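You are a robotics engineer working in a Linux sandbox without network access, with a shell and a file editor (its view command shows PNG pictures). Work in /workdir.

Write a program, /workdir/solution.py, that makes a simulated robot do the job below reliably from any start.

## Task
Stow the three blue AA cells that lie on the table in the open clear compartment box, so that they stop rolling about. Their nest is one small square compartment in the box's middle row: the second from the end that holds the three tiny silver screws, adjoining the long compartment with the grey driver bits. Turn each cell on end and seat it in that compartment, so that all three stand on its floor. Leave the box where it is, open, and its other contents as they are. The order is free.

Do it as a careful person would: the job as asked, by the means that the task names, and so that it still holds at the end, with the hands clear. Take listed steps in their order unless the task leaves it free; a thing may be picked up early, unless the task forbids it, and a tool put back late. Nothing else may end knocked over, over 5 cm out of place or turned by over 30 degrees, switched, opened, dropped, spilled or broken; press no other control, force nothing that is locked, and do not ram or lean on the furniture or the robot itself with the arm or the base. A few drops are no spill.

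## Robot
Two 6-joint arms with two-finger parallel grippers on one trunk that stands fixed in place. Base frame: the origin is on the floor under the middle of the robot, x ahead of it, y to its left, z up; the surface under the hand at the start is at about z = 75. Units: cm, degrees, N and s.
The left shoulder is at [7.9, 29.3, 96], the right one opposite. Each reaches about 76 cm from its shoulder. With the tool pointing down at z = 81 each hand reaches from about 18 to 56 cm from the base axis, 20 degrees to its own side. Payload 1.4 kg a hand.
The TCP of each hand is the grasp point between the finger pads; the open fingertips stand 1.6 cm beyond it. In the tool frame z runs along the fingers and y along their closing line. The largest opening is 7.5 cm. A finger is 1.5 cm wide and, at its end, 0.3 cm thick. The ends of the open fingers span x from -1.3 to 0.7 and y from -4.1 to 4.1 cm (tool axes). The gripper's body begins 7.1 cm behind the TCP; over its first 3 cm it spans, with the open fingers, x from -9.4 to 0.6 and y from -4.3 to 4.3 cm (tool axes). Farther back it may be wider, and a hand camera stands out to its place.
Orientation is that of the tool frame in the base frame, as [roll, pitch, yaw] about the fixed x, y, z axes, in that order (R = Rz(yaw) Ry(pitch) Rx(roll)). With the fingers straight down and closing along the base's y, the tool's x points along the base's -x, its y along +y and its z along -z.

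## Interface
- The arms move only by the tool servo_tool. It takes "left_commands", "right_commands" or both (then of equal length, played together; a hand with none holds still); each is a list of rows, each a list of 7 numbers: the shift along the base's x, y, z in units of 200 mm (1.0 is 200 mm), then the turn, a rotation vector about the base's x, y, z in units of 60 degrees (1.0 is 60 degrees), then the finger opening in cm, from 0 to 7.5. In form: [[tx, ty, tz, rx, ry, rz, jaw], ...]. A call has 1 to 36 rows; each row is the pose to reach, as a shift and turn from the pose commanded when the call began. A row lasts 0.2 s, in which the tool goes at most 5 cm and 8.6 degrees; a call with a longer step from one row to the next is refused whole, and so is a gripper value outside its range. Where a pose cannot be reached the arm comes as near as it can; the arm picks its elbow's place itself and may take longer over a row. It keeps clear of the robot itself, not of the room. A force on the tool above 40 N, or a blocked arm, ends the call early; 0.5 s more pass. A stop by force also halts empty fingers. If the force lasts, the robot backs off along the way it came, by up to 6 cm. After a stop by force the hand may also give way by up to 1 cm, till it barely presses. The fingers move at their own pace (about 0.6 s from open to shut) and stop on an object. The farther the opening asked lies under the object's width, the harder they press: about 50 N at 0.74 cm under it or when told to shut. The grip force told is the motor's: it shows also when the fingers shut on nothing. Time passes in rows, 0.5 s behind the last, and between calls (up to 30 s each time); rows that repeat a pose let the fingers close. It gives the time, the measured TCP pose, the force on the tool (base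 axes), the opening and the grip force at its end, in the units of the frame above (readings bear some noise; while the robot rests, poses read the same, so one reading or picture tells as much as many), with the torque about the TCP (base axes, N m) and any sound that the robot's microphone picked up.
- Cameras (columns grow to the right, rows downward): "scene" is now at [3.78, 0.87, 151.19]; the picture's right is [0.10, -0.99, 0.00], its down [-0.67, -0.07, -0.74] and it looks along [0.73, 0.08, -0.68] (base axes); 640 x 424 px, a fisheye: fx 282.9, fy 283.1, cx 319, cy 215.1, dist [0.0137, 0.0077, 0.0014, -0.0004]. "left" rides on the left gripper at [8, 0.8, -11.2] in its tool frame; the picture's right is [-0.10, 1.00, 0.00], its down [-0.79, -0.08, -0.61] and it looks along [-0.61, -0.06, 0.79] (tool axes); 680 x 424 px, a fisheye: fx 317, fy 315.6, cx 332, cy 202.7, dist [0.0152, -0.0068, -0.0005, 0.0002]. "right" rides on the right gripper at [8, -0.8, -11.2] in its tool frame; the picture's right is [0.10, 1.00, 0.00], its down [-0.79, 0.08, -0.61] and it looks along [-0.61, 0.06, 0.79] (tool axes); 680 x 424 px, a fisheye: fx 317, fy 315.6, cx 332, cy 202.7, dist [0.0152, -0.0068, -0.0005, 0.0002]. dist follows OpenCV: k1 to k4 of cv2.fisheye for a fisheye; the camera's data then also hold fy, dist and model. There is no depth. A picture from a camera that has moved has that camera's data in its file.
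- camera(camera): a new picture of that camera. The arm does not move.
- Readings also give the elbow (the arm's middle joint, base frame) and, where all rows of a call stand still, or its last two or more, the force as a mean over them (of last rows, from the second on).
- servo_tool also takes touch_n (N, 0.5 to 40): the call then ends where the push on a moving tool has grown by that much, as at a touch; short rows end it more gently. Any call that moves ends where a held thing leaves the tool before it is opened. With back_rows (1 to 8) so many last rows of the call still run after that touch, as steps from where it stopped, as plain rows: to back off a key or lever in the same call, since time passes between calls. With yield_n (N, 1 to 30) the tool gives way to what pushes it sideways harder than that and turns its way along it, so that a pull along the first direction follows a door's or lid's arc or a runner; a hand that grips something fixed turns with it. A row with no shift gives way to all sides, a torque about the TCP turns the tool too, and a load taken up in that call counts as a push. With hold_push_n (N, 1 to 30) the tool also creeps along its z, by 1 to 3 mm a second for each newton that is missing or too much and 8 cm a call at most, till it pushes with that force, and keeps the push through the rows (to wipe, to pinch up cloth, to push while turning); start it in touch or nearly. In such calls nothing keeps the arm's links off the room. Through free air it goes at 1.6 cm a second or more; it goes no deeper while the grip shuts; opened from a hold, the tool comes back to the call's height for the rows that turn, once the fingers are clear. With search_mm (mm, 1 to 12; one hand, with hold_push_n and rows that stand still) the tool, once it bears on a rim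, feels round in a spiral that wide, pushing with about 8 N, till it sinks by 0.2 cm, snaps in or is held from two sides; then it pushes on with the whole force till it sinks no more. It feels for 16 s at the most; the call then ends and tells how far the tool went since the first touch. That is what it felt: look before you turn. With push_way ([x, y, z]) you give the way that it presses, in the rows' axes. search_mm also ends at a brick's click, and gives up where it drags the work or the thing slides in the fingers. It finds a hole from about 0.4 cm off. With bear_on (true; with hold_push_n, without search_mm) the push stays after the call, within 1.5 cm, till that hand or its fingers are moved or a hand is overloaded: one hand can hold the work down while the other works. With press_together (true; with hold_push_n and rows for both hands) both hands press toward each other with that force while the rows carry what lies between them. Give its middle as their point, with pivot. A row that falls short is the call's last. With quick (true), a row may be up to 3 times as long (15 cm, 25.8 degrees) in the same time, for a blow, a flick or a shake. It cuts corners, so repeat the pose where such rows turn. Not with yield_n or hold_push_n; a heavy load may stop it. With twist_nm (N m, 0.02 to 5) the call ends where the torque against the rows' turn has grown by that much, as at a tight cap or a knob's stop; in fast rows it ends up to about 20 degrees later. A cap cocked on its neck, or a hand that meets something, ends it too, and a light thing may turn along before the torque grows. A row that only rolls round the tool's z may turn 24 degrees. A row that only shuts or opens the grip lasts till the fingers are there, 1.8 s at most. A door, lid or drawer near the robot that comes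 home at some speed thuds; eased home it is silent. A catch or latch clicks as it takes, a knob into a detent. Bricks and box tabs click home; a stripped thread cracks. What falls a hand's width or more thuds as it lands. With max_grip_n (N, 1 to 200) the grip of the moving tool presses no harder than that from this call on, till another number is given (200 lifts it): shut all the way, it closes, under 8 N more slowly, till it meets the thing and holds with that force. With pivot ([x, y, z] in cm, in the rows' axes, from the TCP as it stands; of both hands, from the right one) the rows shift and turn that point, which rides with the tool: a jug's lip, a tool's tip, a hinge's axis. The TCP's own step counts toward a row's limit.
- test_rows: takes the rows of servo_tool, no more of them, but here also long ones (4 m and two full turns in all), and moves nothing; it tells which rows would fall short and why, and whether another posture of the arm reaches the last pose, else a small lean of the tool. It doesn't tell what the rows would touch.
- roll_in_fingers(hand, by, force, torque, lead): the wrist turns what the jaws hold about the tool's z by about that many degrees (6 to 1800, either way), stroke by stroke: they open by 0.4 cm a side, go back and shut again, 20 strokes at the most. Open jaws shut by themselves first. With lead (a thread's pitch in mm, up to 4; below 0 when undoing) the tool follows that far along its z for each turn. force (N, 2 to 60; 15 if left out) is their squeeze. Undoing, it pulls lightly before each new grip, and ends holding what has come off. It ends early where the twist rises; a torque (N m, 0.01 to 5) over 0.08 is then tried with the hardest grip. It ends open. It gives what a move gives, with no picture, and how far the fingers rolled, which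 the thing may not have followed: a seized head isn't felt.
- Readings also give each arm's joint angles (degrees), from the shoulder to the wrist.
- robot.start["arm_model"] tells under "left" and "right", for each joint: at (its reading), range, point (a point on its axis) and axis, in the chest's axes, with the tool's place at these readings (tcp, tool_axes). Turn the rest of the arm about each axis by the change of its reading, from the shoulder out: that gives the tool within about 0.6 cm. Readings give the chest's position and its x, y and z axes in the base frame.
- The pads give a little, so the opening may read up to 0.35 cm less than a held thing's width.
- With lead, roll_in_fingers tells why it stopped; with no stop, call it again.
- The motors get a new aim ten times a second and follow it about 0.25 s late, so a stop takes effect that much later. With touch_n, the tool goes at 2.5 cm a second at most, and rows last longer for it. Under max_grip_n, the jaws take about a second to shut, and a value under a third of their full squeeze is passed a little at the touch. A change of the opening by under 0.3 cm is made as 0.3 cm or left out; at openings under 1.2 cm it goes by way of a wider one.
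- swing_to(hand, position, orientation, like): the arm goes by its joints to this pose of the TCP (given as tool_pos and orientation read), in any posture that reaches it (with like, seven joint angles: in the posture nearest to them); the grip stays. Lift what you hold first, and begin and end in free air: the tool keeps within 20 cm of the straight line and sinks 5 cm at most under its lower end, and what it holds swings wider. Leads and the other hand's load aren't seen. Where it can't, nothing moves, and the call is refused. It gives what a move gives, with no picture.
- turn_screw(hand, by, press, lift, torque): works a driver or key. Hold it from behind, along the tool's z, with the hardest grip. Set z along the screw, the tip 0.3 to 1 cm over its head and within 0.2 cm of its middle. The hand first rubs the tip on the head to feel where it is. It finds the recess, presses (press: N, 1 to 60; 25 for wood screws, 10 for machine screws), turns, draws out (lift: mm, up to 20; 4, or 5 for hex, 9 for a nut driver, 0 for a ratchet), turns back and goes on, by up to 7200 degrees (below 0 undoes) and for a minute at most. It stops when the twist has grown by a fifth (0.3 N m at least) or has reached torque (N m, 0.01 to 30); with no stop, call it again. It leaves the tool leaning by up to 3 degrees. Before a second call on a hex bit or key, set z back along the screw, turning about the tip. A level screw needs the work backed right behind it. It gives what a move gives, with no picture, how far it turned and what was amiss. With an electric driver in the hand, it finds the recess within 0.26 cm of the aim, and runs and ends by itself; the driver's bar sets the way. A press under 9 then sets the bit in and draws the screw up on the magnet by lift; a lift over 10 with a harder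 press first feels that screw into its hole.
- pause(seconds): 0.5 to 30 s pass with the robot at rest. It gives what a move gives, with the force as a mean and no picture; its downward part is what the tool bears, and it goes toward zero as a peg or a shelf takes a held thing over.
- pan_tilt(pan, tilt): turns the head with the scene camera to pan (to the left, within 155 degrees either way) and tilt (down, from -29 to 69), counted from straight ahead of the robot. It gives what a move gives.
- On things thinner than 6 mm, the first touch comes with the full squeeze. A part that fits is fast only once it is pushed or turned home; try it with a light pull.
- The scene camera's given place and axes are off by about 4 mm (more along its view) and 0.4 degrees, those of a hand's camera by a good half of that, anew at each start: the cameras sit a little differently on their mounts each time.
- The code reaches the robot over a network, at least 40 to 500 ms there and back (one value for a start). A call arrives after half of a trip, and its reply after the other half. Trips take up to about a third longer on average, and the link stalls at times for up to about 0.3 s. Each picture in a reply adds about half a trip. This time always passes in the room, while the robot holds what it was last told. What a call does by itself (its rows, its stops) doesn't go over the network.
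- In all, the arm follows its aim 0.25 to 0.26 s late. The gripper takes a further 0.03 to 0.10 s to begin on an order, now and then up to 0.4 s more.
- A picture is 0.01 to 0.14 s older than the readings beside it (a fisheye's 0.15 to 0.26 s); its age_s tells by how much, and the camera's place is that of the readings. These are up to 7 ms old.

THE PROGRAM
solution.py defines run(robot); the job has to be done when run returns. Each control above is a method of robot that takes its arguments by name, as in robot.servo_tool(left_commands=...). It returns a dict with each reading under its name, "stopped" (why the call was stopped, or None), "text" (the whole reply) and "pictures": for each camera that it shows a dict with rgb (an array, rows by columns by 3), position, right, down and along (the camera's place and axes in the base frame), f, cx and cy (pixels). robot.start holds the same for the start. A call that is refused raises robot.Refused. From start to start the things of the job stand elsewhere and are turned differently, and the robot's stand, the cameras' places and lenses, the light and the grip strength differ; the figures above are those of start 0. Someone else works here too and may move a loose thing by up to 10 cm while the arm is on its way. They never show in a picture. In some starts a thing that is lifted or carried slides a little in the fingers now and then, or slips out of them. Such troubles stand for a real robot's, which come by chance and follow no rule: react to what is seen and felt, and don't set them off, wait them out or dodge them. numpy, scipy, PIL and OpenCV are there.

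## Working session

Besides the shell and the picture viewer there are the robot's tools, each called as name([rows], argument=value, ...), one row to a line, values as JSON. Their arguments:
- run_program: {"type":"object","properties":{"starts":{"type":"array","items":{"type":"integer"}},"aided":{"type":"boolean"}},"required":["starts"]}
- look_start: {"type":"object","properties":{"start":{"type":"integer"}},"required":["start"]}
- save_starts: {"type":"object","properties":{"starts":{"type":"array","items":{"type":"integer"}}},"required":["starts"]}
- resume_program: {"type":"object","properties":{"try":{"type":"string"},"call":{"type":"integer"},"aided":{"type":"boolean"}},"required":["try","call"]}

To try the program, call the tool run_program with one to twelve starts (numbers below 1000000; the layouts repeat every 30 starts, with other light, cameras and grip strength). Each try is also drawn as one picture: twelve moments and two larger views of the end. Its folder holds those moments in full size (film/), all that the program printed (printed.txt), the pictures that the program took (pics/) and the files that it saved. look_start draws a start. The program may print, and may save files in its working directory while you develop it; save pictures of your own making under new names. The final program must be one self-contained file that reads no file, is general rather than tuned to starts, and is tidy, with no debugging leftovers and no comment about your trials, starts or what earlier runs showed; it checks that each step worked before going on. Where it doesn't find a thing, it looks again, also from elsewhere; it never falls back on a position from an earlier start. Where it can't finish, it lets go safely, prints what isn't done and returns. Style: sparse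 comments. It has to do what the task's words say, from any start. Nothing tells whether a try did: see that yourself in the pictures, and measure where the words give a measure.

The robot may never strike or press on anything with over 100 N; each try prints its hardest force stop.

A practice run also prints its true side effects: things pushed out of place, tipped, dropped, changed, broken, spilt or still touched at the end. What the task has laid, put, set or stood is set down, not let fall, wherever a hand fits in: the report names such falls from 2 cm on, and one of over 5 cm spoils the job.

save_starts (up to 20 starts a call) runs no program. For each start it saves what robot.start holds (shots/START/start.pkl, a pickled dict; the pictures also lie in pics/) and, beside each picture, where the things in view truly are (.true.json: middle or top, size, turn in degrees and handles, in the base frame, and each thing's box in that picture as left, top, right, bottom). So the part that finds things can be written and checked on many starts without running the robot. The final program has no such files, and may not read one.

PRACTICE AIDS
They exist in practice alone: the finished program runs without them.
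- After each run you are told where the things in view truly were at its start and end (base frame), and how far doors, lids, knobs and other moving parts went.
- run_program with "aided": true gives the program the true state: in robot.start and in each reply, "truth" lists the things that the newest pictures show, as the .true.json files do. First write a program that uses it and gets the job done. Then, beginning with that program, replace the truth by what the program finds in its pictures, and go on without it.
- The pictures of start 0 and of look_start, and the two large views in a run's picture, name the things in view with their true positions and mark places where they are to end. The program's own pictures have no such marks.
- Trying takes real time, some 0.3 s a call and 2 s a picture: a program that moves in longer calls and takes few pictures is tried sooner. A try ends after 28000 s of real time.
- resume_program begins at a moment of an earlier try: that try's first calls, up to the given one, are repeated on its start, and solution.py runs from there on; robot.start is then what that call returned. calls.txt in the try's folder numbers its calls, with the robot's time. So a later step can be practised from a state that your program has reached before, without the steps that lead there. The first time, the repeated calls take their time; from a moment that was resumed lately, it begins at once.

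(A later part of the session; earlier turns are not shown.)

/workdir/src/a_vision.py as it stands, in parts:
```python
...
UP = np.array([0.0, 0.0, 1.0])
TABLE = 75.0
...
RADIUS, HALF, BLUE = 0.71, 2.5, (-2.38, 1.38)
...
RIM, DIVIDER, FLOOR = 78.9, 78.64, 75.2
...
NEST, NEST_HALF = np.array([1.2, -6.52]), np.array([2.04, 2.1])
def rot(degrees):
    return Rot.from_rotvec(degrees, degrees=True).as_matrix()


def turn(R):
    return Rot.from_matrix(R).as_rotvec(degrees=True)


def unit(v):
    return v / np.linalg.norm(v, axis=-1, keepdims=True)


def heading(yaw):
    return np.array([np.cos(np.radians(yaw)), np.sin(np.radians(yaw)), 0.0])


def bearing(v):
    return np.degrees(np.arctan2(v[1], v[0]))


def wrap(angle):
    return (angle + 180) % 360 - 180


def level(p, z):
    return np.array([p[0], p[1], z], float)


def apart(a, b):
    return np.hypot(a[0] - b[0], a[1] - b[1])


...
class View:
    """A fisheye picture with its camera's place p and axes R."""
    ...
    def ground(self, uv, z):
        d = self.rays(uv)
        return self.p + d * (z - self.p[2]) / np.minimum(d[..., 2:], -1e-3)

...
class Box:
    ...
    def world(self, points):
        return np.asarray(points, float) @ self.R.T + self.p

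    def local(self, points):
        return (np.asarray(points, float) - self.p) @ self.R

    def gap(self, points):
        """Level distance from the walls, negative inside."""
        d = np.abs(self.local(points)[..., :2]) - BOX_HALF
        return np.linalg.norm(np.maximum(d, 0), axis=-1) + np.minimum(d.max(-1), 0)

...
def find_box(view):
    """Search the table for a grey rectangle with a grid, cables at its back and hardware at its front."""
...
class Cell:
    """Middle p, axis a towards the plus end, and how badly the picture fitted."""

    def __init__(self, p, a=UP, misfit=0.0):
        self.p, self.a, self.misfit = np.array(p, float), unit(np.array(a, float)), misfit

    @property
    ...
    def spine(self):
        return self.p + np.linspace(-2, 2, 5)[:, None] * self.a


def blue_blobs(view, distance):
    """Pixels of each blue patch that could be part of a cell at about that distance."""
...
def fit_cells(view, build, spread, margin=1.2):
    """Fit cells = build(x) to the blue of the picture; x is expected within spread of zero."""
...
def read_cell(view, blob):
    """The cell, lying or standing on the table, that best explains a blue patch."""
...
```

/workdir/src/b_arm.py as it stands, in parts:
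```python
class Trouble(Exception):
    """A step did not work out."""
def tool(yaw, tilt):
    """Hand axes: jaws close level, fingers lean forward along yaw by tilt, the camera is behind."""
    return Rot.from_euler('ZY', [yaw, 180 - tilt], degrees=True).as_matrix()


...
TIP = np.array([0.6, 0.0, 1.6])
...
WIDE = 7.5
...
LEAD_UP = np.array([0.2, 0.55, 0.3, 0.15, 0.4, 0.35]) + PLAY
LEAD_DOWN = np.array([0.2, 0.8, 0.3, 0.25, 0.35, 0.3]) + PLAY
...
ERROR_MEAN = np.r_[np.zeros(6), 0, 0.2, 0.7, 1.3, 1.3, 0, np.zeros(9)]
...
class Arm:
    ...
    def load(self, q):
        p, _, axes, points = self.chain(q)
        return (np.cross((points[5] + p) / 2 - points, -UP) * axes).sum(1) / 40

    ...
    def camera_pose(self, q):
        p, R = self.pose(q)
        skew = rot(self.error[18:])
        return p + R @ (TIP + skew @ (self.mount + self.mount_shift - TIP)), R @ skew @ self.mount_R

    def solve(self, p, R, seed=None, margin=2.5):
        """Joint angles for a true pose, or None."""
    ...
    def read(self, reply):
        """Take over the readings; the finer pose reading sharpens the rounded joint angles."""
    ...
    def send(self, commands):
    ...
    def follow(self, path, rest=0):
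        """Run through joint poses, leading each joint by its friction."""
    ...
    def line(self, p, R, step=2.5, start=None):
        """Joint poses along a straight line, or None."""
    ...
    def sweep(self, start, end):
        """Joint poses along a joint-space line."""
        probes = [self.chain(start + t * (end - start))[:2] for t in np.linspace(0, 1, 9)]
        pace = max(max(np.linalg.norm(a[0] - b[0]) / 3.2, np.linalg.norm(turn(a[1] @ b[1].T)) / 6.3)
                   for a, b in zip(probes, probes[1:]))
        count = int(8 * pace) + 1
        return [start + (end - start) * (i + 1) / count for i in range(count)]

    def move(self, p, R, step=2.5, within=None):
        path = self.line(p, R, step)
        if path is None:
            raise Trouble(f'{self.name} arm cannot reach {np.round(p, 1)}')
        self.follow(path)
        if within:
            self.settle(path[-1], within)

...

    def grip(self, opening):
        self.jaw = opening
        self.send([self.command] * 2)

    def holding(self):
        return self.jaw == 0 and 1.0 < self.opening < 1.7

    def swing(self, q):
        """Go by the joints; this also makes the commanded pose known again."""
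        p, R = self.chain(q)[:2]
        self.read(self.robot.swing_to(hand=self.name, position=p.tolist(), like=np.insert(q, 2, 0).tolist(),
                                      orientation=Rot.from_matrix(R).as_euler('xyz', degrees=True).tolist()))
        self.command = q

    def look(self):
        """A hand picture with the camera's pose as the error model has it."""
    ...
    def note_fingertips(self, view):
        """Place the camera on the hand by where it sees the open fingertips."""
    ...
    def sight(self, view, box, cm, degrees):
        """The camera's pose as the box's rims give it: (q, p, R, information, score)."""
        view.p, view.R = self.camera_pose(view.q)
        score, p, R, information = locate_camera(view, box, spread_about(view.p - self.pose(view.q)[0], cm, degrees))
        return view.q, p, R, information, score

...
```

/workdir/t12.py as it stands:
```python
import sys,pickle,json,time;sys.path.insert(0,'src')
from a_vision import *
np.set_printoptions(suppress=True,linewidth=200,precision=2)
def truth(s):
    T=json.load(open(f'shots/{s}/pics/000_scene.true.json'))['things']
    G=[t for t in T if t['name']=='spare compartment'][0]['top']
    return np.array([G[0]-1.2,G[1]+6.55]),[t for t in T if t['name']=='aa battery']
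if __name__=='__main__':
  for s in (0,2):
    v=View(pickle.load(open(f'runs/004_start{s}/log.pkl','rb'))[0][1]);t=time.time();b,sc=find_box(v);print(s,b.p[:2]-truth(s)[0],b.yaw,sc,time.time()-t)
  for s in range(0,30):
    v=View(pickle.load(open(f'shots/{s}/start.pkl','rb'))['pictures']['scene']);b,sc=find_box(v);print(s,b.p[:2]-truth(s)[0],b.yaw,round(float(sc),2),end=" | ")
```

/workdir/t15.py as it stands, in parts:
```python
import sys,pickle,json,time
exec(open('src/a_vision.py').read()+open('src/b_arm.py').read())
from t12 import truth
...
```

```bash
cd /workdir; python3 - <<'EOF'
s=open('src/b_arm.py').read()
s=s.replace("""    def grip(self, opening):""","""    def touch_down(self, p, R):
        \"\"\"Lower to about p until the hand is held up, then take the pressure off.\"\"\"
        self.move(p + 0.5 * UP, R, step=0.5, within=0.12)
        self.move(p + 0.1 * UP, R, step=0.25)
        for depth in np.arange(0.15, 1.5, 0.25):
            self.move(p - depth * UP, R, step=1.0)
            if self.pose()[0][2] - p[2] + depth > 0.3:
                return self.send([self.motor + (LEAD_UP - LEAD_DOWN) / 2])
        raise Trouble('nothing was felt under the cell')

    def grip(self, opening):""")
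open('src/b_arm.py','w').write(s)
EOF
cat > src/c_task.py <<'EOF'


class Replan(Exception):
    """The cell is not as it was thought to be."""


SLANT = 43
# Where the cells are to stand in the nest, and the hand's yaw for each.
SLOTS = (((-1.0, -1.0), 0), ((1.0, -1.0), 0), ((0.0, 1.0), 80))
LAY_SITES = [(-4, -23), (-4, -30), (3, -26)] + [(-12.9, y) for y in (4, 8, 0, 12, -4, 16, -8)]
STAND_SITES = [(-4, -21), (-4, -28), (2, -22), (-8, -35), (3, -30)]
CALIBRATION_VIEWS = ((0, 10), (50, 0), (-50, 0), (-30, 40), (80, -25), (35, 40), (-80, -30), (0, -15))


def hand_spheres(opening, side):
    """Centres and radii that cover the hand; the first two are the fingertips."""
    w = opening / 2
    pairs = [(0.1, w + 0.15, 1.2, 0.4), (0.4, w + 0.4, -1.2, 0.4), (-2.6, w + 0.4, -1.2, 0.4), (0, w + 1.2, -4, 0.7),
             (-5, w + 1.2, -4, 0.6), (0, max(w + 2.3, 3.8), -7, 0.8), (-9, 3.9, -7.4, 0.5), (-4.5, max(w + 2.3, 3.8), -7.5, 0.8)]
    return np.array([(x, s * y, z, r) for x, y, z, r in pairs for s in (1, -1)] +
                    [(8.5, 0.8 * side, -11.9, 2.5), (4, 0, -12, 2), (-4.4, 0, -14, 4), (-4.4, 0, -19, 4.5)])


def attitude(R):
    """Yaw and tilt of hand axes."""
    yaw = bearing(R[:, 1]) - 90
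    return yaw, np.degrees(np.arctan2(R[:, 2] @ heading(yaw), -R[2, 2]))


def lying_grasp(cell, yaw, tilt, station=0.0):
    """Hand pose that pinches a lying cell this far from its middle, the fingertips almost on the table."""
    R, along = tool(yaw, tilt), heading(yaw)
    return cell.p + station * cell.a - 0.8 * (1 - tilt / 45) * along - (RADIUS - 0.1) * UP - R @ TIP, R


def slant_grasp(cell):
    return lying_grasp(cell, bearing(-cell.a), SLANT, 0.8)


def top_grasp(cell, yaw, tilt):
    R = tool(yaw, tilt)
    return cell.p + (HALF - 1.2) * UP - 0.35 * heading(yaw) - R @ TIP, R


def in_hand(cell, p, R):
    """The cell in the axes of the hand at p, R, once the jaws have centred it."""
    return Cell((cell.p - p) @ R * [1, 0, 1], cell.a @ R * [1, 0, 1])


def hand_over(held, spot, bottom, yaw, tilt):
    """Hand pose that holds the cell over a spot with its lowest point at the given height."""
    R = tool(yaw, tilt)
    rise = abs((R @ held.a)[2])
    return level(spot, bottom + HALF * rise + RADIUS * np.sqrt(max(0, 1 - rise ** 2))) - R @ held.p, R


def upright_tilt(held):
    return np.degrees(np.arctan2(-held.a[0], -held.a[2]))


class Job:
    def __init__(self, robot):
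        self.robot, self.left, self.right = robot, Arm(robot, 'left'), Arm(robot, 'right')
        self.box, self.loose, self.seated, self.parked, self.surveys = None, [], [], set(), 0

    # Keeping clear

    def clear(self, arm, p, R, opening, skip=None, margin=0.0):
        spheres = hand_spheres(opening, arm.side)
        at, r = spheres[:, :3] @ R.T + p, spheres[:, 3] + margin
        under = at[:, 2] - r
        floor = np.where(self.box.local(at)[:, 0] > 12, TABLE + 3, TABLE + 0.8)
        floor[:6] = TABLE - 1
        floor = np.where(self.box.gap(at) < r + 0.6, RIM + 0.5, floor)
        floor = np.where(at[:, 0] - r < 17, 91, floor)
        spines = [cell.spine() for cell in self.loose + self.seated if cell is not skip]
        return (under > floor).all() and all(
            (np.linalg.norm(at[:, None] - spine, axis=2) > r[:, None] + RADIUS + 0.4).all() for spine in spines)

    def feasible(self, arm, p, R, opening, skip=None):
        """Joint angles for a pose that is free and can be reached from above, or None."""
        if self.clear(arm, p, R, opening, skip) and self.clear(arm, p + 4 * UP, R, opening, skip):
            q = arm.solve(p, R, margin=5)
            if q is not None and arm.solve(p + 4 * UP, R, q, margin=4) is not None:
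                return q
        return None

    def travel(self, arm, p, R, opening):
        """Bring an empty hand to a pose by way of free air."""
        self.park(self.left if arm is self.right else self.right)
        goal, (p0, R0) = arm.solve(p, R), arm.pose()
        if goal is None:
            raise Trouble(f'{arm.name} arm cannot reach {np.round(p, 1)}')
        for height in (0, 82, 86, 90, 95):
            ends = []
            for q, at, axes in ((arm.q, p0, R0), (goal, p, R)):
                lift, inwards = max(0, height - at[2]), unit(level(arm.shoulder - at, 0))
                lines = (arm.line(at + lift * (UP + k * inwards), axes, start=q) for k in (0, 0.4, 1))
                ends.append([q] + (next(filter(None, lines), []) if lift else []))
            middle = arm.sweep(ends[0][-1], ends[1][-1])
            if all(self.clear(arm, *arm.pose(q), WIDE, margin=1.0) and arm.pose(q)[0][2] > TABLE + 4 for q in middle):
                break
        self.parked.discard(arm)
        arm.jaw = opening
        arm.follow(ends[0][1:] + middle + ends[1][::-1][1:], rest=1)

    def park(self, arm):
        if arm not in self.parked:
            p = arm.pose()[0]
            if p[2] < 88:
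                arm.rise(89 - p[2], 2.5)
            q = arm.solve(np.array([27, 42 * arm.side, 97.0]), tool(0, 0))
            arm.jaw = WIDE
            arm.follow(arm.sweep(arm.q, q))
            arm.swing(q)
            self.parked.add(arm)

    def carry_path(self, arm, held, start, spot, yaw, tilt, skip):
        """Joint poses that take a held cell low round the box to a spot, or None."""
        p0, R0 = arm.pose(start)
        source, (yaw0, tilt0) = p0 + R0 @ held.p, attitude(R0)
        twists = [wrap(y - bearing(at - arm.shoulder)) for y, at in ((yaw0, source), (yaw, spot))]
        corners = self.box.world([(-12.9, 17, 0), (-12.9, -17, 0)])
        room = min(3.3, self.box.gap(source), self.box.gap(spot)) - 0.2
        for via in ([], [0], [1], [0, 1], [1, 0]):
            route = np.array([source, *corners[via], spot])[:, :2]
            marks = np.r_[0, np.cumsum(np.linalg.norm(np.diff(route, axis=0), axis=1) + 1e-3)]

            def along(t):
                return np.array([np.interp(t * marks[-1], marks, c) for c in route.T] + [0])

            if all(self.box.gap(along(t)) > room for t in np.linspace(0, 1, 40)):
                break
        count = int(marks[-1] / 2 + max(abs(twists[1] - twists[0]), abs(tilt - tilt0)) / 5) + 2
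        for bottom in (TABLE + 2.1, TABLE + 4.6):
            for going, turning in (((0, 1), (0, 1)), ((0, 0.6), (0.5, 1)), ((0.5, 1), (0, 0.6))):
                q, path = start, []
                for t in np.linspace(0, 1, count):
                    at, k = along(np.interp(t, going, (0, 1))), np.interp(t, turning, (0, 1))
                    p, R = hand_over(held, at, bottom, bearing(at - arm.shoulder) + np.interp(k, (0, 1), twists),
                                     tilt0 + k * (tilt - tilt0))
                    new = arm.solve(p, R, q, margin=1) if self.clear(arm, p, R, 1.5, skip) else None
                    if new is None:
                        break
                    q, path = new, path + (arm.sweep(q, new) if path else arm.line(p, R, 0.8, q) or [new])
                else:
                    return path
        return None

    # Looking

    def survey(self):
        """Find the box and the loose cells with the head camera, turning it differently each time."""
        self.park(self.left)
        self.park(self.right)
        pan, tilt = ((0, 60), (0, 52), (25, 56), (-25, 56))[self.surveys % 4]
        self.surveys += 1
        self.robot.pan_tilt(pan=pan, tilt=tilt)
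        self.robot.pause(seconds=0.5)
        view = View(self.robot.camera(camera='scene')['pictures']['scene'])
        box, score = find_box(view)
        if score > 0.45 and (self.box is None or apart(box.p, self.box.p) > 2 or abs(box.yaw - self.box.yaw) > 6):
            self.box, self.left.fixes, self.right.fixes = box, [], []
        if self.box is None:
            raise Trouble('the box was not found')
        self.loose = []
        for blob in blue_blobs(view, 90):
            spot = view.ground(blob, TABLE + RADIUS).mean(0)
            if self.box.gap(spot) > 0 and self.box.local(spot)[0] < 26 and spot[0] > 18 and min(
                    apart(spot, arm.shoulder) for arm in (self.left, self.right)) < 70:
                self.loose.append(Cell(spot, heading(0), misfit=None))
        self.loose.sort(key=lambda cell: apart(cell.p, self.box.world([-12, -20, 0])))

    def calibrate(self, arm):
        """Look at the box from several postures and fit the arm's errors."""
        views = []
        for twist, tilt in CALIBRATION_VIEWS[:8 if arm is self.right else 5]:
            target = self.box.world([-2, 4 * arm.side, RIM])
            outwards = unit(level(target - arm.shoulder, 0))
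            R = tool(bearing(outwards) + twist * arm.side, tilt)
            for back in range(0, 22, 3):
                p = target - back * outwards - R @ (arm.mount + 24 * np.array([-0.36, 0, 0.93]))
                if arm.solve(p, R, margin=6) is not None and self.clear(arm, p, R, WIDE, margin=2.5):
                    self.travel(arm, p, R, WIDE)
                    views.append(arm.look())
                    arm.note_fingertips(views[-1])
                    break
        for cm, degrees in ((1.0, 3), (0.3, 0.6)):
            arm.fixes = [fix for fix in (arm.sight(view, self.box, cm, degrees) for view in views) if fix[4] > 6.5]
            arm.calibrate()
        arm.fixes = [fix for fix in arm.fixes if np.linalg.norm(fix[1] - arm.camera_pose(fix[0])[0]) < 0.6]
        if len(arm.fixes) < max(3, 0.6 * len(views)):
            arm.fixes, arm.error, self.box = [], ERROR_MEAN.copy(), self.box
            raise Trouble(f'the {arm.name} camera does not make out the box')

    def ready(self, arm):
        if not arm.fixes:
            self.calibrate(arm)

    def observe(self, arm, cell):
        """Update a loose cell from a hand picture. Returns how far off it was."""
        view = arm.look()
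        others = [other for other in self.loose + self.seated if other is not cell]
        spots = [(view.ground(blob, TABLE + 1).mean(0), blob) for blob in blue_blobs(view, np.linalg.norm(view.p - cell.p))]
        for spot, blob in sorted(spots, key=lambda s: apart(s[0], cell.p)):
            if apart(spot, cell.p) > 14 or any(apart(spot, other.p) < min(3, apart(spot, cell.p)) for other in others):
                continue
            found = read_cell(view, blob)
            if found.misfit < 0.3 and self.box.gap(found.p) > 0:
                break
        else:
            raise Trouble('the cell is not where it was')
        off = apart(found.p, cell.p) + 6 * np.linalg.norm(np.cross(found.a, cell.a))
        if cell.misfit is not None and off < 3.5 and found.lean > 45:
            evidence = found.evidence + np.sign(found.a @ cell.a) * cell.evidence
            if evidence < 0:
                found.p, found.a = found.p + sum(BLUE) * found.a, -found.a
            found.evidence = abs(evidence)
        off += 10 * (found.a @ cell.a < 0)
        cell.p, cell.a, cell.misfit, cell.evidence = found.p, found.a, found.misfit, found.evidence
        return off

    def inspect(self, cell):
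        """Look at a cell from above until its plus end is clear."""
        arm = self.right if self.box.local(cell.p)[1] < 0 else self.left
        self.ready(arm)
        for twist in (0, 45, -45):
            yaw = bearing(cell.p - arm.shoulder) + twist
            for tilt in range(-10, 50, 10):
                R = tool(yaw, tilt)
                p = cell.p - R @ (arm.mount + 21 * np.array([-0.38, 0, 0.925]))
                if arm.solve(p, R, margin=4) is not None and self.clear(arm, p, R, WIDE, margin=0.5):
                    self.travel(arm, p, R, WIDE)
                    moved = np.array(cell.p)
                    self.observe(arm, cell)
                    if apart(moved, cell.p) < 4 and (cell.lean < 45 or cell.evidence > 0.9):
                        return
                    break
        if cell.misfit is None:
            raise Trouble('a cell is out of reach')

    def fix_on_box(self, arm):
        """A picture from which the camera's pose is known against the box."""
        view = arm.look()
        for cm, degrees in ((0.25, 0.5), (0.7, 1.0)):
            fix = arm.sight(view, self.box, cm, degrees)
            if fix[4] > 6.5:
                arm.fixes.append(fix)
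                arm.calibrate(trust_last=True)
                view.p, view.R = arm.camera_pose(view.q)
                return view
        raise Trouble('the box is not where it was')

    def watch(self, arm, view, held=None):
        """Refit the seated cells and the held one in a picture. Returns the held cell."""
        p, R = arm.pose(view.q)
        seated = list(self.seated)

        def build(x):
            cells = []
            for cell, (dx, dy, ax, ay) in zip(seated, x[:4 * len(seated)].reshape(-1, 4)):
                axis = unit(np.array([ax, ay, 1]))
                cells.append(Cell(level(cell.foot + [dx, dy, 0], FLOOR) + HALF * axis, axis))
            if held:
                cells.append(Cell(p + R @ (held.p + x[-4:-1]), R @ rot([0, x[-1], 0]) @ held.a))
            return cells[::-1]

        spread = [0.15, 0.15, 0.02, 0.02] * len(seated) + ([0.15, 0.1, 0.4, 4] if held else [])
        cells = fit_cells(view, build, np.array(spread))[::-1]
        if held:
            return Cell((cells[-1].p - p) @ R, cells[-1].a @ R, cells[-1].misfit)
        self.seated = cells

    # Handling

    def take(self, arm, cell, grasp, hover):
        """Grip a cell in the pose that grasp gives for it. Returns it in the hand's axes."""
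        for _ in range(4):
            p, R = grasp(cell)
            if np.linalg.norm(arm.pose()[0] - p - hover * UP) > 4 or np.linalg.norm(turn(arm.pose()[1] @ R.T)) > 30:
                self.travel(arm, p + hover * UP, R, 3.6)
            else:
                arm.jaw = 3.6
                arm.move(p + hover * UP, R, step=1.0)
            off = self.observe(arm, cell)
            if off > 3.5:
                raise Replan
            if off < 1.0:
                break
        p, R = grasp(cell)
        arm.move(p + 0.6 * hover * UP, R, step=0.6, within=0.25)
        arm.move(p, R, step=0.5, within=0.15)
        held = in_hand(cell, *arm.pose())
        arm.grip(0)
        if not arm.holding():
            raise Trouble('the jaws missed the cell')
        return held

    def set_down(self, arm, cell, held, spot, yaw, tilt):
        """Carry the held cell to a spot on the table and let go of it there."""
        path = self.carry_path(arm, held, arm.q, spot, yaw, tilt, cell)
        if path is None:
            raise Trouble('no way to carry the cell')
        arm.follow(path)
        if not arm.holding():
            raise Trouble('the cell slipped out')
        arm.touch_down(*hand_over(held, spot, TABLE, yaw, tilt))
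        p, R = arm.pose()
        arm.grip(4.5)
        arm.rise(4.5)
        cell.p, cell.a = p + R @ held.p, R @ held.a

    def free_spots(self, sites, cell):
        spots = [self.box.world([x, y, TABLE + RADIUS]) for x, y in sites]
        return [s for s in spots if all(other is cell or apart(other.p, s) > 7 for other in self.loose)]

    def plan_stand(self, cell):
        """Spot, yaw and tilt at which the right hand can stand this lying cell, or None."""
        arm, (p, R) = self.right, slant_grasp(cell)
        q = self.feasible(arm, p, R, 3.6, cell)
        if q is not None:
            held = in_hand(cell, p, R)
            for spot in self.free_spots(STAND_SITES, cell):
                for yaw in self.box.yaw + np.array([-20, -45, -70, 0]):
                    goal = spot, yaw, upright_tilt(held)
                    if (self.feasible(arm, *hand_over(held, spot, TABLE, *goal[1:]), 4.5, cell) is not None
                            and self.carry_path(arm, held, q, *goal, cell)):
                        return goal
        return None

    def stand(self, cell, plan):
        self.ready(self.right)
        held = self.take(self.right, cell, slant_grasp, 3.5)
        self.set_down(self.right, cell, held, *plan)
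        cell.p, cell.a = level(cell.p, TABLE + HALF), UP

    def bring_round(self, cell):
        """Lay the cell where and how the right hand can take it aslant."""
        targets, home = [], (cell.p, cell.a)
        for spot in self.free_spots(LAY_SITES, cell):
            for yaw in self.box.yaw + np.array([45, 60, 30, 75, 15, 90, 0, -30]):
                cell.p, cell.a = spot, -heading(yaw)
                if self.feasible(self.right, *slant_grasp(cell), 3.6, cell) is not None:
                    targets.append((spot, yaw))
        cell.p, cell.a = home
        for tilt in (0, 10, 20, 30, 40):
            for arm in (self.right, self.left):
                for flip in (0, 180):
                    def grasp(c):
                        return lying_grasp(c, bearing(-c.a) + flip, tilt)

                    q = self.feasible(arm, *grasp(cell), 3.6, cell)
                    held = in_hand(cell, *grasp(cell))
                    for spot, yaw in targets if q is not None else []:
                        if (self.feasible(arm, *hand_over(held, spot, TABLE, yaw + flip, tilt), 4.5, cell) is not None
                                and self.carry_path(arm, held, q, spot, yaw + flip, tilt, cell)):
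                            self.ready(arm)
                            self.set_down(arm, cell, self.take(arm, cell, grasp, 3.5), spot, yaw + flip, tilt)
                            cell.p = level(cell.p, TABLE + RADIUS)
                            return
        raise Trouble('no hand can bring the cell round')

    def plan_seat(self):
        """Entry point, final place, yaw and tilt that leave most room for the next cell and the fingers."""
        axis = np.arange(-1.1, 1.11, 0.05)
        grid = np.stack(np.meshgrid(axis, axis), -1).reshape(-1, 2)
        others = [self.box.local(cell.p)[:2] - NEST for cell in self.seated]
        room = np.min([(NEST_HALF - np.abs(grid)).min(1) - RADIUS] +
                      [np.linalg.norm(grid - other, axis=1) - 2 * RADIUS for other in others], axis=0)
        slot, wish = SLOTS[len(others)]
        options = []
        for yaw in range(-30, 101, 10):
            fingers = np.full(len(grid), 9.0)
            for other in others:
                ahead, aside = (other - grid) @ heading(yaw)[:2], np.abs((other - grid) @ heading(yaw + 90)[:2])
                fingers = np.minimum(fingers, np.hypot(np.maximum(np.abs(ahead - 1) - 1.85, 0),
                                                       np.maximum(np.abs(aside - 1.15) - 0.45, 0)) - RADIUS)
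            value = 10 * np.minimum(np.minimum(room, fingers - 0.15), 0.33) - np.linalg.norm(grid - slot, axis=1)
            options += [(value.max() - abs(yaw - wish) / 100 - (tilt - 20) / 40, value.argmax(), yaw, tilt) for tilt in (20, 28)]
        for _, best, yaw, tilt in sorted(options, reverse=True):
            entry = (np.minimum(room, 0.65) - 0.1 * np.linalg.norm(grid - grid[best], axis=1)).argmax()
            entry, place = (self.box.world([*(NEST + grid[i]), FLOOR + HALF]) for i in (entry, best))
            p, R = top_grasp(Cell(place), yaw + self.box.yaw, tilt)
            if all(self.right.solve(p + z * UP, R, margin=4) is not None for z in (0, 6)):
                return entry, place, yaw + self.box.yaw, tilt
        raise Trouble('the compartment is out of reach')

    def seat(self, cell):
        arm = self.right
        self.ready(arm)
        entry, place, yaw, tilt = self.plan_seat()
        held = self.take(arm, cell, lambda c: top_grasp(c, yaw, tilt), 2.8)
        above = FLOOR + 2 * HALF + 0.7 if self.seated else RIM + 0.9

        def pose(spot, bottom):
            return hand_over(held, spot, bottom, yaw, upright_tilt(held))

        arm.move(*pose(cell.p, RIM + 0.9), step=1.0)
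        held = self.watch(arm, arm.look(), held)
        arm.move(*pose(entry, above), step=1.5, within=0.3)
        for bottom in (above, above, above, RIM - 1.7):
            arm.move(*pose(entry, bottom), step=0.5, within=0.1)
            view = self.fix_on_box(arm)
            if bottom == above:
                held = self.watch(arm, view, held)
        arm.move(*pose(place, RIM - 2.2), step=0.3, within=0.08)
        self.fix_on_box(arm)
        arm.touch_down(*pose(place, FLOOR))
        p, R = arm.pose()
        arm.grip(2.0)
        self.loose.remove(cell)
        self.seated.append(Cell(level(p + R @ held.p, FLOOR + HALF)))
        arm.rise(2.2, 0.4)
        arm.jaw = WIDE
        arm.rise(3)
        self.watch(arm, self.fix_on_box(arm))

    def advance(self, cell):
        if cell.misfit is None:
            self.inspect(cell)
        if cell.lean < 45:
            return self.seat(cell)
        plan = self.plan_stand(cell)
        return self.stand(cell, plan) if plan else self.bring_round(cell)

    def let_go(self):
        for arm in (self.left, self.right):
            if arm not in self.parked:
                arm.grip(4.5)
                self.park(arm)

    def work(self):
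        troubles = 0
        while len(self.seated) < 3 and troubles < 2:
            try:
                if not self.loose:
                    self.survey()
                    if not self.loose:
                        raise Trouble('no loose cell is in sight')
                self.advance(self.loose[0])
            except Replan:
                troubles += 0.25
            except Trouble as trouble:
                print('trouble:', trouble)
                troubles += 1
                self.let_go()
                self.loose = []


def run(robot):
    job = Job(robot)
    job.work()
    job.let_go()
EOF
python3 - <<'EOF'
s=open('/workdir/src/a_vision.py').read()
s=s.replace("""    def __init__(self, p, a=UP, misfit=0.0):
        self.p, self.a, self.misfit = np.array(p, float), unit(np.array(a, float)), misfit
""","""    def __init__(self, p, a=UP, misfit=0.0):
        self.p, self.a, self.misfit, self.evidence = np.array(p, float), unit(np.array(a, float)), misfit, 0.0
""")
open('/workdir/src/a_vision.py','w').write(s)
EOF
cat > src/z_debug.py <<'EOF'


# ---------------- debug harness ----------------
import pickle as _pk, traceback as _tb, time as _tm
_L = {'log': [], 'txt': [], 'truth': None, 'n': 0, 't': 0, 'calls': []}
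np.set_printoptions(suppress=True, precision=2, linewidth=200)
def _say(*a): _L['txt'].append('[%d %.0fs] ' % (_L['n'], _L['t']) + ' '.join(str(x) for x in a))
class _Rb:
    def __init__(s, r): s._r = r; s.start = r.start; s.Refused = r.Refused; s._tr(r.start)
    def _tr(s, rep):
        t = rep.get('truth')
        if t:
            t = t['things'] if isinstance(t, dict) else t
            _L['truth'] = [x for x in t if x['name'] in ('aa battery', 'compartment box')]
    def __getattr__(s, n):
        f = getattr(s._r, n)
        def g(**k):
            rep = f(**k); _L['n'] += 1; _L['t'] = rep.get('time_s', _L['t']); s._tr(rep)
            if n == 'camera':
                pic = dict(rep['pictures'][k['camera']]); pic['rgb'] = cv2.imencode('.png', pic['rgb'])[1]
                _L['log'].append({'n': _L['n'], 'cam': k['camera'], 'pic': pic, 'truth': _L['truth']})
            elif rep.get('stopped') or 'reach' in rep.get('text', '') or 'sound' in rep.get('text', '').lower():
                _say('REPLY', rep.get('stopped'), [l for l in rep['text'].split('\n') if 'reach' in l or 'sound' in l.lower()])
            return rep
        return g
def _off():
    b = [t for t in _L['truth'] or [] if t['name'] == 'compartment box']
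    if b: _L['off'] = np.array(b[0]['centre']) * [1, 1, 0], b[0]['yaw'] - 90
    return _L.get('off')
def _true(p):
    o = _off(); job = _L['job']
    if not o: return ''
    fr = Box(o[0][0], o[0][1], o[1]); T = [t for t in _L['truth'] if t['name'] == 'aa battery']
    if not T: return ''
    w = fr.world(job.box.local(p)); t = min(T, key=lambda t: np.linalg.norm(w - t['centre']))
    return 'err %s yaw %s tilt %s' % (w - t['centre'], t['yaw'], t['tilt'])
def _wrap(cls, name, after=None, before=None):
    f = getattr(cls, name)
    def g(s, *a, **k):
        if before: before(s, *a)
        r = f(s, *a, **k)
        if after: after(s, r, *a)
        return r
    setattr(cls, name, g)
def _desc(c): return 'loc %s yaw %.0f lean %.0f mis %.2f ev %.1f' % (_L['job'].box.local(c.p), bearing(-c.a), c.lean, c.misfit or 0, c.evidence)
def _mark(s, view): _L['log'][-1].update(p=view.p, R=view.R, tool=s.pose(view.q), box=_L['job'].box.__dict__, q=view.q)
_wrap(Arm, 'look', lambda s, r: _mark(s, r))
_wrap(Arm, 'send', lambda s, r, c: _L['calls'].append((_L['n'], s.name, len(c), s.command.copy(), s.motor.copy(), s.pose(), s.opening)))
_wrap(Arm, 'grip', lambda s, r, o: _say('grip', o, s.opening, 'tip', _L['job'].box.local(s.pose()[0] + s.pose()[1] @ TIP)))
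_wrap(Arm, 'touch_down', lambda s, r, p, R: _say('down', s.pose()[0] - p, turn(s.pose()[1] @ R.T)))
_wrap(Job, 'survey', lambda s, r: _say('survey', s.box.p, s.box.yaw, [s.box.local(c.p)[:2] for c in s.loose]))
_wrap(Job, 'calibrate', lambda s, r, arm: _say('cal', arm.name, np.array([f[4] for f in arm.fixes]).round(), arm.mount_shift, len(arm.tips)))
def _obs(s, r, arm, c): _say('obs', arm.name[0], 'off %.1f' % r, _desc(c), _true(c.p)); _L['log'][-1]['cells'] = [(c.p, c.a)]
_wrap(Job, 'observe', _obs)
def _fix(s, r, arm): _say('fix %.0f' % arm.fixes[-1][4], r.p - _L['log'][-1]['p'], turn(r.R @ _L['log'][-1]['R'].T)); _mark(arm, r)
_wrap(Job, 'fix_on_box', _fix)
def _watch(s, r, arm, view, held=None):
    p, R = arm.pose(view.q)
    if held:
        c = Cell(p + R @ r.p, R @ r.a, r.misfit); _say('held', r.p, 'd', r.p - held.p, 'tilt %.1f' % upright_tilt(r), _desc(c), _true(c.p))
    else:
        for c in s.seated: _say('seated', s.box.local(c.p)[:2] - NEST, 'lean %.1f mis %.2f' % (c.lean, c.misfit), _true(c.p))
    _L['log'][-1]['cells'] = [(c.p, c.a) for c in s.seated + ([c] if held else [])]
_wrap(Job, 'watch', _watch)
_wrap(Job, 'set_down', before=lambda s, arm, c, h, spot, yaw, tilt: _say('carry', arm.name[0], s.box.local(spot), 'yaw %.0f tilt %.0f' % (yaw, tilt), 'held', h.p))
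_wrap(Job, 'plan_seat', lambda s, r: _say('plan', s.box.local(r[0])[:2] - NEST, s.box.local(r[1])[:2] - NEST, r[2:]))
_wrap(Job, '__init__', lambda s, r, rb: _L.update(job=s))
_run, _print = run, print
def print(*a): _say('PRINT', *a); _print(*a)
def run(robot):
    t0 = _tm.process_time()
    try: _run(_Rb(robot))
    except Exception: _say(_tb.format_exc()); _print(_tb.format_exc()[-600:])
    _say('end cpu %.0f' % (_tm.process_time() - t0))
    open('dbg.txt', 'w').write('\n'.join(_L['txt']) + '\n'); _pk.dump({k: _L[k] for k in ('log', 'calls')}, open('log.pkl', 'wb'))
EOF
cat > build.sh <<'EOF'
#!/bin/bash
cd /workdir; cat src/a_vision.py src/b_arm.py src/c_task.py > clean.py
if [ "$1" = clean ]; then cp clean.py solution.py; else cat clean.py src/z_debug.py > solution.py; fi
python3 -c "import solution"
EOF
chmod +x build.sh; ./build.sh
cat > t16.py <<'EOF'
# offline planning test on all layouts
import pickle,time,sys
exec(open('clean.py').read())
from t12 import truth
np.set_printoptions(suppress=True,linewidth=200,precision=1)
class Rb: pass
for s in range(30):
    rb=Rb();rb.start=pickle.load(open(f'shots/{s}/start.pkl','rb'));B,T=truth(s);job=Job(rb);job.box=Box(*B,0)
    job.loose=sorted([Cell(t['centre'],-heading(t['yaw'])) for t in T],key=lambda cell: apart(cell.p, job.box.world([-12, -20, 0])))
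    job.ready=lambda a:0;out=[];t=time.time()
    job.take=lambda arm,c,g,h:(out.append('%s t%.0f'%(arm.name[0],attitude(g(c)[1])[1])),in_hand(c,*g(c)))[1]
    def sd(arm,c,held,spot,yaw,tilt):
        p,R=hand_over(held,spot,TABLE,yaw,tilt);c.p,c.a=p+R@held.p,R@held.a;out.append('>%s%.0f'%(job.box.local(spot)[:2].round().astype(int),yaw))
    job.set_down=sd
    while job.loose:
        c=job.loose[0]
        try:
            for k in range(4):
                if c.lean<45: break
                job.advance(c)
            e,p,yaw,tilt=job.plan_seat();ok=job.feasible(job.right,*top_grasp(c,yaw,tilt),3.6,c) is not None
            out.append('seat %d/%d%s |'%(yaw,tilt,'' if ok else ' BAD'));job.seated.append(Cell(p))
        except Trouble as e: out.append('FAIL '+str(e)+' |')
        job.loose.pop(0)
    print(s,'%.0fs'%(time.time()-t),' '.join(out))
EOF
python3 t16.py
```

```text
0 1s r t43 >[ -4 -21]-70 seat 0/20 | l t0 >[-13  16]45 r t43 >[ -4 -21]-70 seat 0/20 | l t0 >[-13  16]45 r t43 >[ -4 -21]-70 seat 90/20 |
1 3s r t0 >[ -4 -23]45 r t0 >[ -4 -23]45 r t0 >[ -4 -23]45 r t0 >[ -4 -23]45 seat 0/20 | r t0 >[ -4 -23]240 r t0 >[ -4 -23]45 r t0 >[ -4 -23]45 r t0 >[ -4 -23]45 seat 0/20 | l t0 >[-13   4]225 l t0 >[-13   4]225 l t0 >[-13   4]225 l t0 >[-13   4]225 seat 90/20 |
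2 3s r t0 >[ -4 -23]45 r t0 >[ -4 -23]45 r t0 >[ -4 -23]45 r t0 >[ -4 -23]45 seat 0/20 | l t0 >[-13   4]0 r t0 >[ -4 -23]45 r t0 >[ -4 -23]45 r t0 >[ -4 -23]45 seat 0/20 | l t0 >[-13   4]0 r t0 >[ -4 -23]45 r t0 >[ -4 -23]45 r t0 >[ -4 -23]45 seat 90/20 |
3 3s r t0 >[ -4 -23]45 r t0 >[ -4 -23]45 r t0 >[ -4 -23]45 r t0 >[ -4 -23]45 seat 0/20 | r t0 >[ -4 -23]45 r t0 >[ -4 -23]45 r t0 >[ -4 -23]45 r t0 >[ -4 -23]45 seat 0/20 | l t30 >[-13   0]210 l t0 >[-13   4]225 l t0 >[-13   4]225 l t0 >[-13   4]225 seat 90/20 |
4 2s r t0 >[ -4 -23]240 r t0 >[ -4 -23]45 r t0 >[ -4 -23]45 r t0 >[ -4 -23]45 seat 0/20 | r t0 >[ -4 -23]45 r t0 >[ -4 -23]45 r t0 >[ -4 -23]45 r t0 >[ -4 -23]45 seat 0/20 | l t10 >[-13  16]45 r t0 >[ -4 -23]45 r t0 >[ -4 -23]45 r t0 >[ -4 -23]45 seat 90/20 |
5 3s r t0 >[ -4 -23]45 r t0 >[ -4 -23]45 r t0 >[ -4 -23]45 r t0 >[ -4 -23]45 seat 0/20 | l t30 >[-13   0]210 l t0 >[-13   4]225 l t0 >[-13   4]225 l t0 >[-13   4]225 seat 0/20 | l t0 >[-13   4]225 l t0 >[-13   4]225 l t0 >[-13   4]225 l t0 >[-13   4]225 seat 90/20 |
6 3s r t0 >[ -4 -23]45 r t0 >[ -4 -23]45 r t0 >[ -4 -23]45 r t0 >[ -4 -23]45 seat 0/20 | l t0 >[-13   4]0 r t0 >[ -4 -23]45 r t0 >[ -4 -23]45 r t0 >[ -4 -23]45 seat 0/20 | l t10 >[-13   4]225 l t0 >[-13   4]225 l t0 >[-13   4]225 l t0 >[-13   4]225 seat 90/20 |
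7 1s r t0 >[ -4 -23]255 r t43 >[ -4 -21]-70 seat 0/20 | l t0 >[-13  16]45 r t43 >[ -4 -21]-70 seat 0/20 | l t0 >[-13   4]225 r t43 >[ -4 -21]-70 seat 90/20 |
8 1s r t0 >[ -4 -23]255 r t43 >[ -4 -21]-70 seat 0/20 | l t0 >[-13   4]240 r t43 >[ -4 -28]-70 seat 0/20 | l t0 >[-13  16]60 r t0 >[ -4 -23]45 r t43 >[ -4 -21]-70 seat 90/20 |
9 3s r t10 >[ -4 -23]255 r t0 >[ -4 -23]45 r t0 >[ -4 -23]45 r t0 >[ -4 -23]45 seat 0/20 | l t0 >[-13   4]0 r t0 >[ -4 -23]45 r t0 >[ -4 -23]45 r t0 >[ -4 -23]45 seat 0/20 | l t0 >[-13   4]0 r t0 >[ -4 -23]45 r t0 >[ -4 -23]45 r t0 >[ -4 -23]45 seat 90/20 |
10 4s r t43 >[ -4 -21]-70 seat 0/20 | l t0 >[-13   4]240 l t0 >[-13   4]240 l t0 >[-13   4]240 l t0 >[-13   4]240 seat 0/20 BAD | l t0 >[-13  16]60 l t0 >[-13  16]60 l t0 >[-13  16]60 l t0 >[-13  16]60 seat 90/20 |
11 2s r t0 >[ -4 -23]45 r t0 >[ -4 -23]45 r t0 >[ -4 -23]45 r t0 >[ -4 -23]45 seat 0/20 | FAIL no hand can bring the cell round | l t10 >[-13   4]15 r t10 >[ -4 -23]45 r t0 >[ -4 -23]45 r t0 >[ -4 -23]45 seat 0/20 |
12 3s r t0 >[ -4 -23]45 r t0 >[ -4 -23]45 r t0 >[ -4 -23]45 r t0 >[ -4 -23]45 seat 0/20 | l t0 >[-13   4]225 l t0 >[-13   4]225 l t0 >[-13   4]225 l t0 >[-13   4]225 seat 0/20 | l t10 >[-13   4]225 l t0 >[-13   4]225 l t0 >[-13   4]225 l t0 >[-13   4]225 seat 90/20 |
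13 1s r t0 >[ -4 -23]255 r t43 >[ -4 -21]-70 seat 0/20 | l t0 >[-13  16]45 r t43 >[ -4 -21]-70 seat 0/20 | l t0 >[-13  16]45 r t43 >[ -4 -21]-70 seat 90/20 |
14 2s r t0 >[ -4 -23]240 r t0 >[ -4 -23]45 r t0 >[ -4 -23]45 r t0 >[ -4 -23]45 seat 0/20 | l t0 >[-13  16]45 r t0 >[ -4 -23]45 r t0 >[ -4 -23]45 r t0 >[ -4 -23]45 seat 0/20 | l t0 >[-13  16]45 r t0 >[ -4 -23]45 r t0 >[ -4 -23]45 r t0 >[ -4 -23]45 seat 90/20 |
15 1s r t0 >[ -4 -23]45 r t43 >[ -4 -21]-70 seat 0/20 | r t0 >[ -4 -23]45 r t43 >[ -4 -21]-70 seat 0/20 | l t0 >[-13   4]225 r t43 >[ -4 -21]-70 seat 90/20 |
16 2s r t0 >[ -4 -23]45 r t0 >[ -4 -23]45 r t0 >[ -4 -23]45 r t0 >[ -4 -23]45 seat 0/20 | l t0 >[-13  16]45 r t0 >[ -4 -23]45 r t0 >[ -4 -23]45 r t0 >[ -4 -23]45 seat 0/20 | l t0 >[-13  16]45 r t0 >[ -4 -23]45 r t0 >[ -4 -23]45 r t0 >[ -4 -23]45 seat 90/20 |
17 1s r t0 >[ -4 -23]45 r t43 >[ -4 -21]-70 seat 0/20 | l t0 >[-13   4]240 r t43 >[ -4 -28]-70 seat 0/20 | l t0 >[-13   4]240 r t43 >[ -4 -28]-70 seat 90/20 |
18 2s FAIL no hand can bring the cell round | l t0 >[-13   4]0 r t0 >[ -4 -23]45 r t0 >[ -4 -23]45 r t0 >[ -4 -23]45 seat 0/20 | l t0 >[-13   4]0 r t0 >[ -4 -23]45 r t0 >[ -4 -23]45 r t0 >[ -4 -23]45 seat 0/20 |
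19 1s r t43 >[ -4 -21]-70 seat 0/20 | l t0 >[-13  16]45 r t43 >[ -4 -21]-70 seat 0/20 | l t0 >[-13  16]45 r t43 >[ -4 -21]-70 seat 90/20 |
20 3s r t0 >[ -4 -23]240 r t0 >[ -4 -23]45 r t0 >[ -4 -23]45 r t0 >[ -4 -23]45 seat 0/20 | l t0 >[-13   4]225 l t0 >[-13   4]225 l t0 >[-13   4]225 l t0 >[-13   4]225 seat 0/20 | l t0 >[-13   4]225 l t0 >[-13   4]225 l t0 >[-13   4]225 l t0 >[-13   4]225 seat 90/20 |
21 3s r t0 >[ -4 -23]45 r t0 >[ -4 -23]45 r t0 >[ -4 -23]45 r t0 >[ -4 -23]45 seat 0/20 | l t0 >[-13   4]225 l t0 >[-13   4]225 l t0 >[-13   4]225 l t0 >[-13   4]225 seat 0/20 | l t0 >[-13  16]45 r t0 >[ -4 -23]45 r t0 >[ -4 -23]45 r t0 >[ -4 -23]45 seat 90/20 |
22 1s r t0 >[ -4 -23]255 r t43 >[ -4 -21]-70 seat 0/20 | l t0 >[-13  16]60 r t0 >[ -4 -23]45 r t43 >[ -4 -21]-70 seat 0/20 | l t0 >[-13  16]60 r t0 >[ -4 -23]45 r t43 >[ -4 -21]-70 seat 90/20 |
23 1s r t0 >[ -4 -23]255 r t43 >[ -4 -21]-70 seat 0/20 | l t0 >[-13  16]60 r t0 >[ -4 -23]45 r t43 >[ -4 -21]-70 seat 0/20 | l t0 >[-13   4]240 r t43 >[ -4 -28]-70 seat 90/20 |
24 2s r t43 >[ -4 -21]-70 seat 0/20 | l t0 >[-13  16]60 r t0 >[ -4 -23]45 r t43 >[ -4 -21]-70 seat 0/20 | l t0 >[-13   4]240 l t0 >[-13   4]240 l t0 >[-13   4]240 l t0 >[-13   4]240 seat 90/20 |
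25 1s r t0 >[ -4 -23]45 r t43 >[ -4 -21]-70 seat 0/20 | r t0 >[ -4 -23]45 r t43 >[ -4 -21]-70 seat 0/20 | l t10 >[-13   4]225 r t43 >[ -4 -21]-70 seat 90/20 |
26 1s r t43 >[ -4 -21]-70 seat 0/20 | l t0 >[-13   4]225 r t43 >[ -4 -21]-70 seat 0/20 | l t0 >[-13  16]45 r t43 >[ -4 -21]-70 seat 90/20 |
27 2s r t0 >[ -4 -23]45 r t0 >[ -4 -23]45 r t0 >[ -4 -23]45 r t0 >[ -4 -23]45 seat 0/20 | FAIL no hand can bring the cell round | l t0 >[-13   4]0 r t0 >[ -4 -23]45 r t0 >[ -4 -23]45 r t0 >[ -4 -23]45 seat 0/20 |
28 3s r t0 >[ -4 -23]45 r t0 >[ -4 -23]45 r t0 >[ -4 -23]45 r t0 >[ -4 -23]45 seat 0/20 | l t0 >[-13   4]0 r t0 >[ -4 -23]45 r t0 >[ -4 -23]45 r t0 >[ -4 -23]45 seat 0/20 | l t10 >[-13   4]225 l t0 >[-13   4]225 l t0 >[-13   4]225 l t0 >[-13   4]225 seat 90/20 |
29 1s r t43 >[ -4 -21]-70 seat 0/20 | r t43 >[ -4 -21]-70 seat 0/20 | l t10 >[-13   4]225 r t43 >[ -4 -21]-70 seat 90/20 |
```

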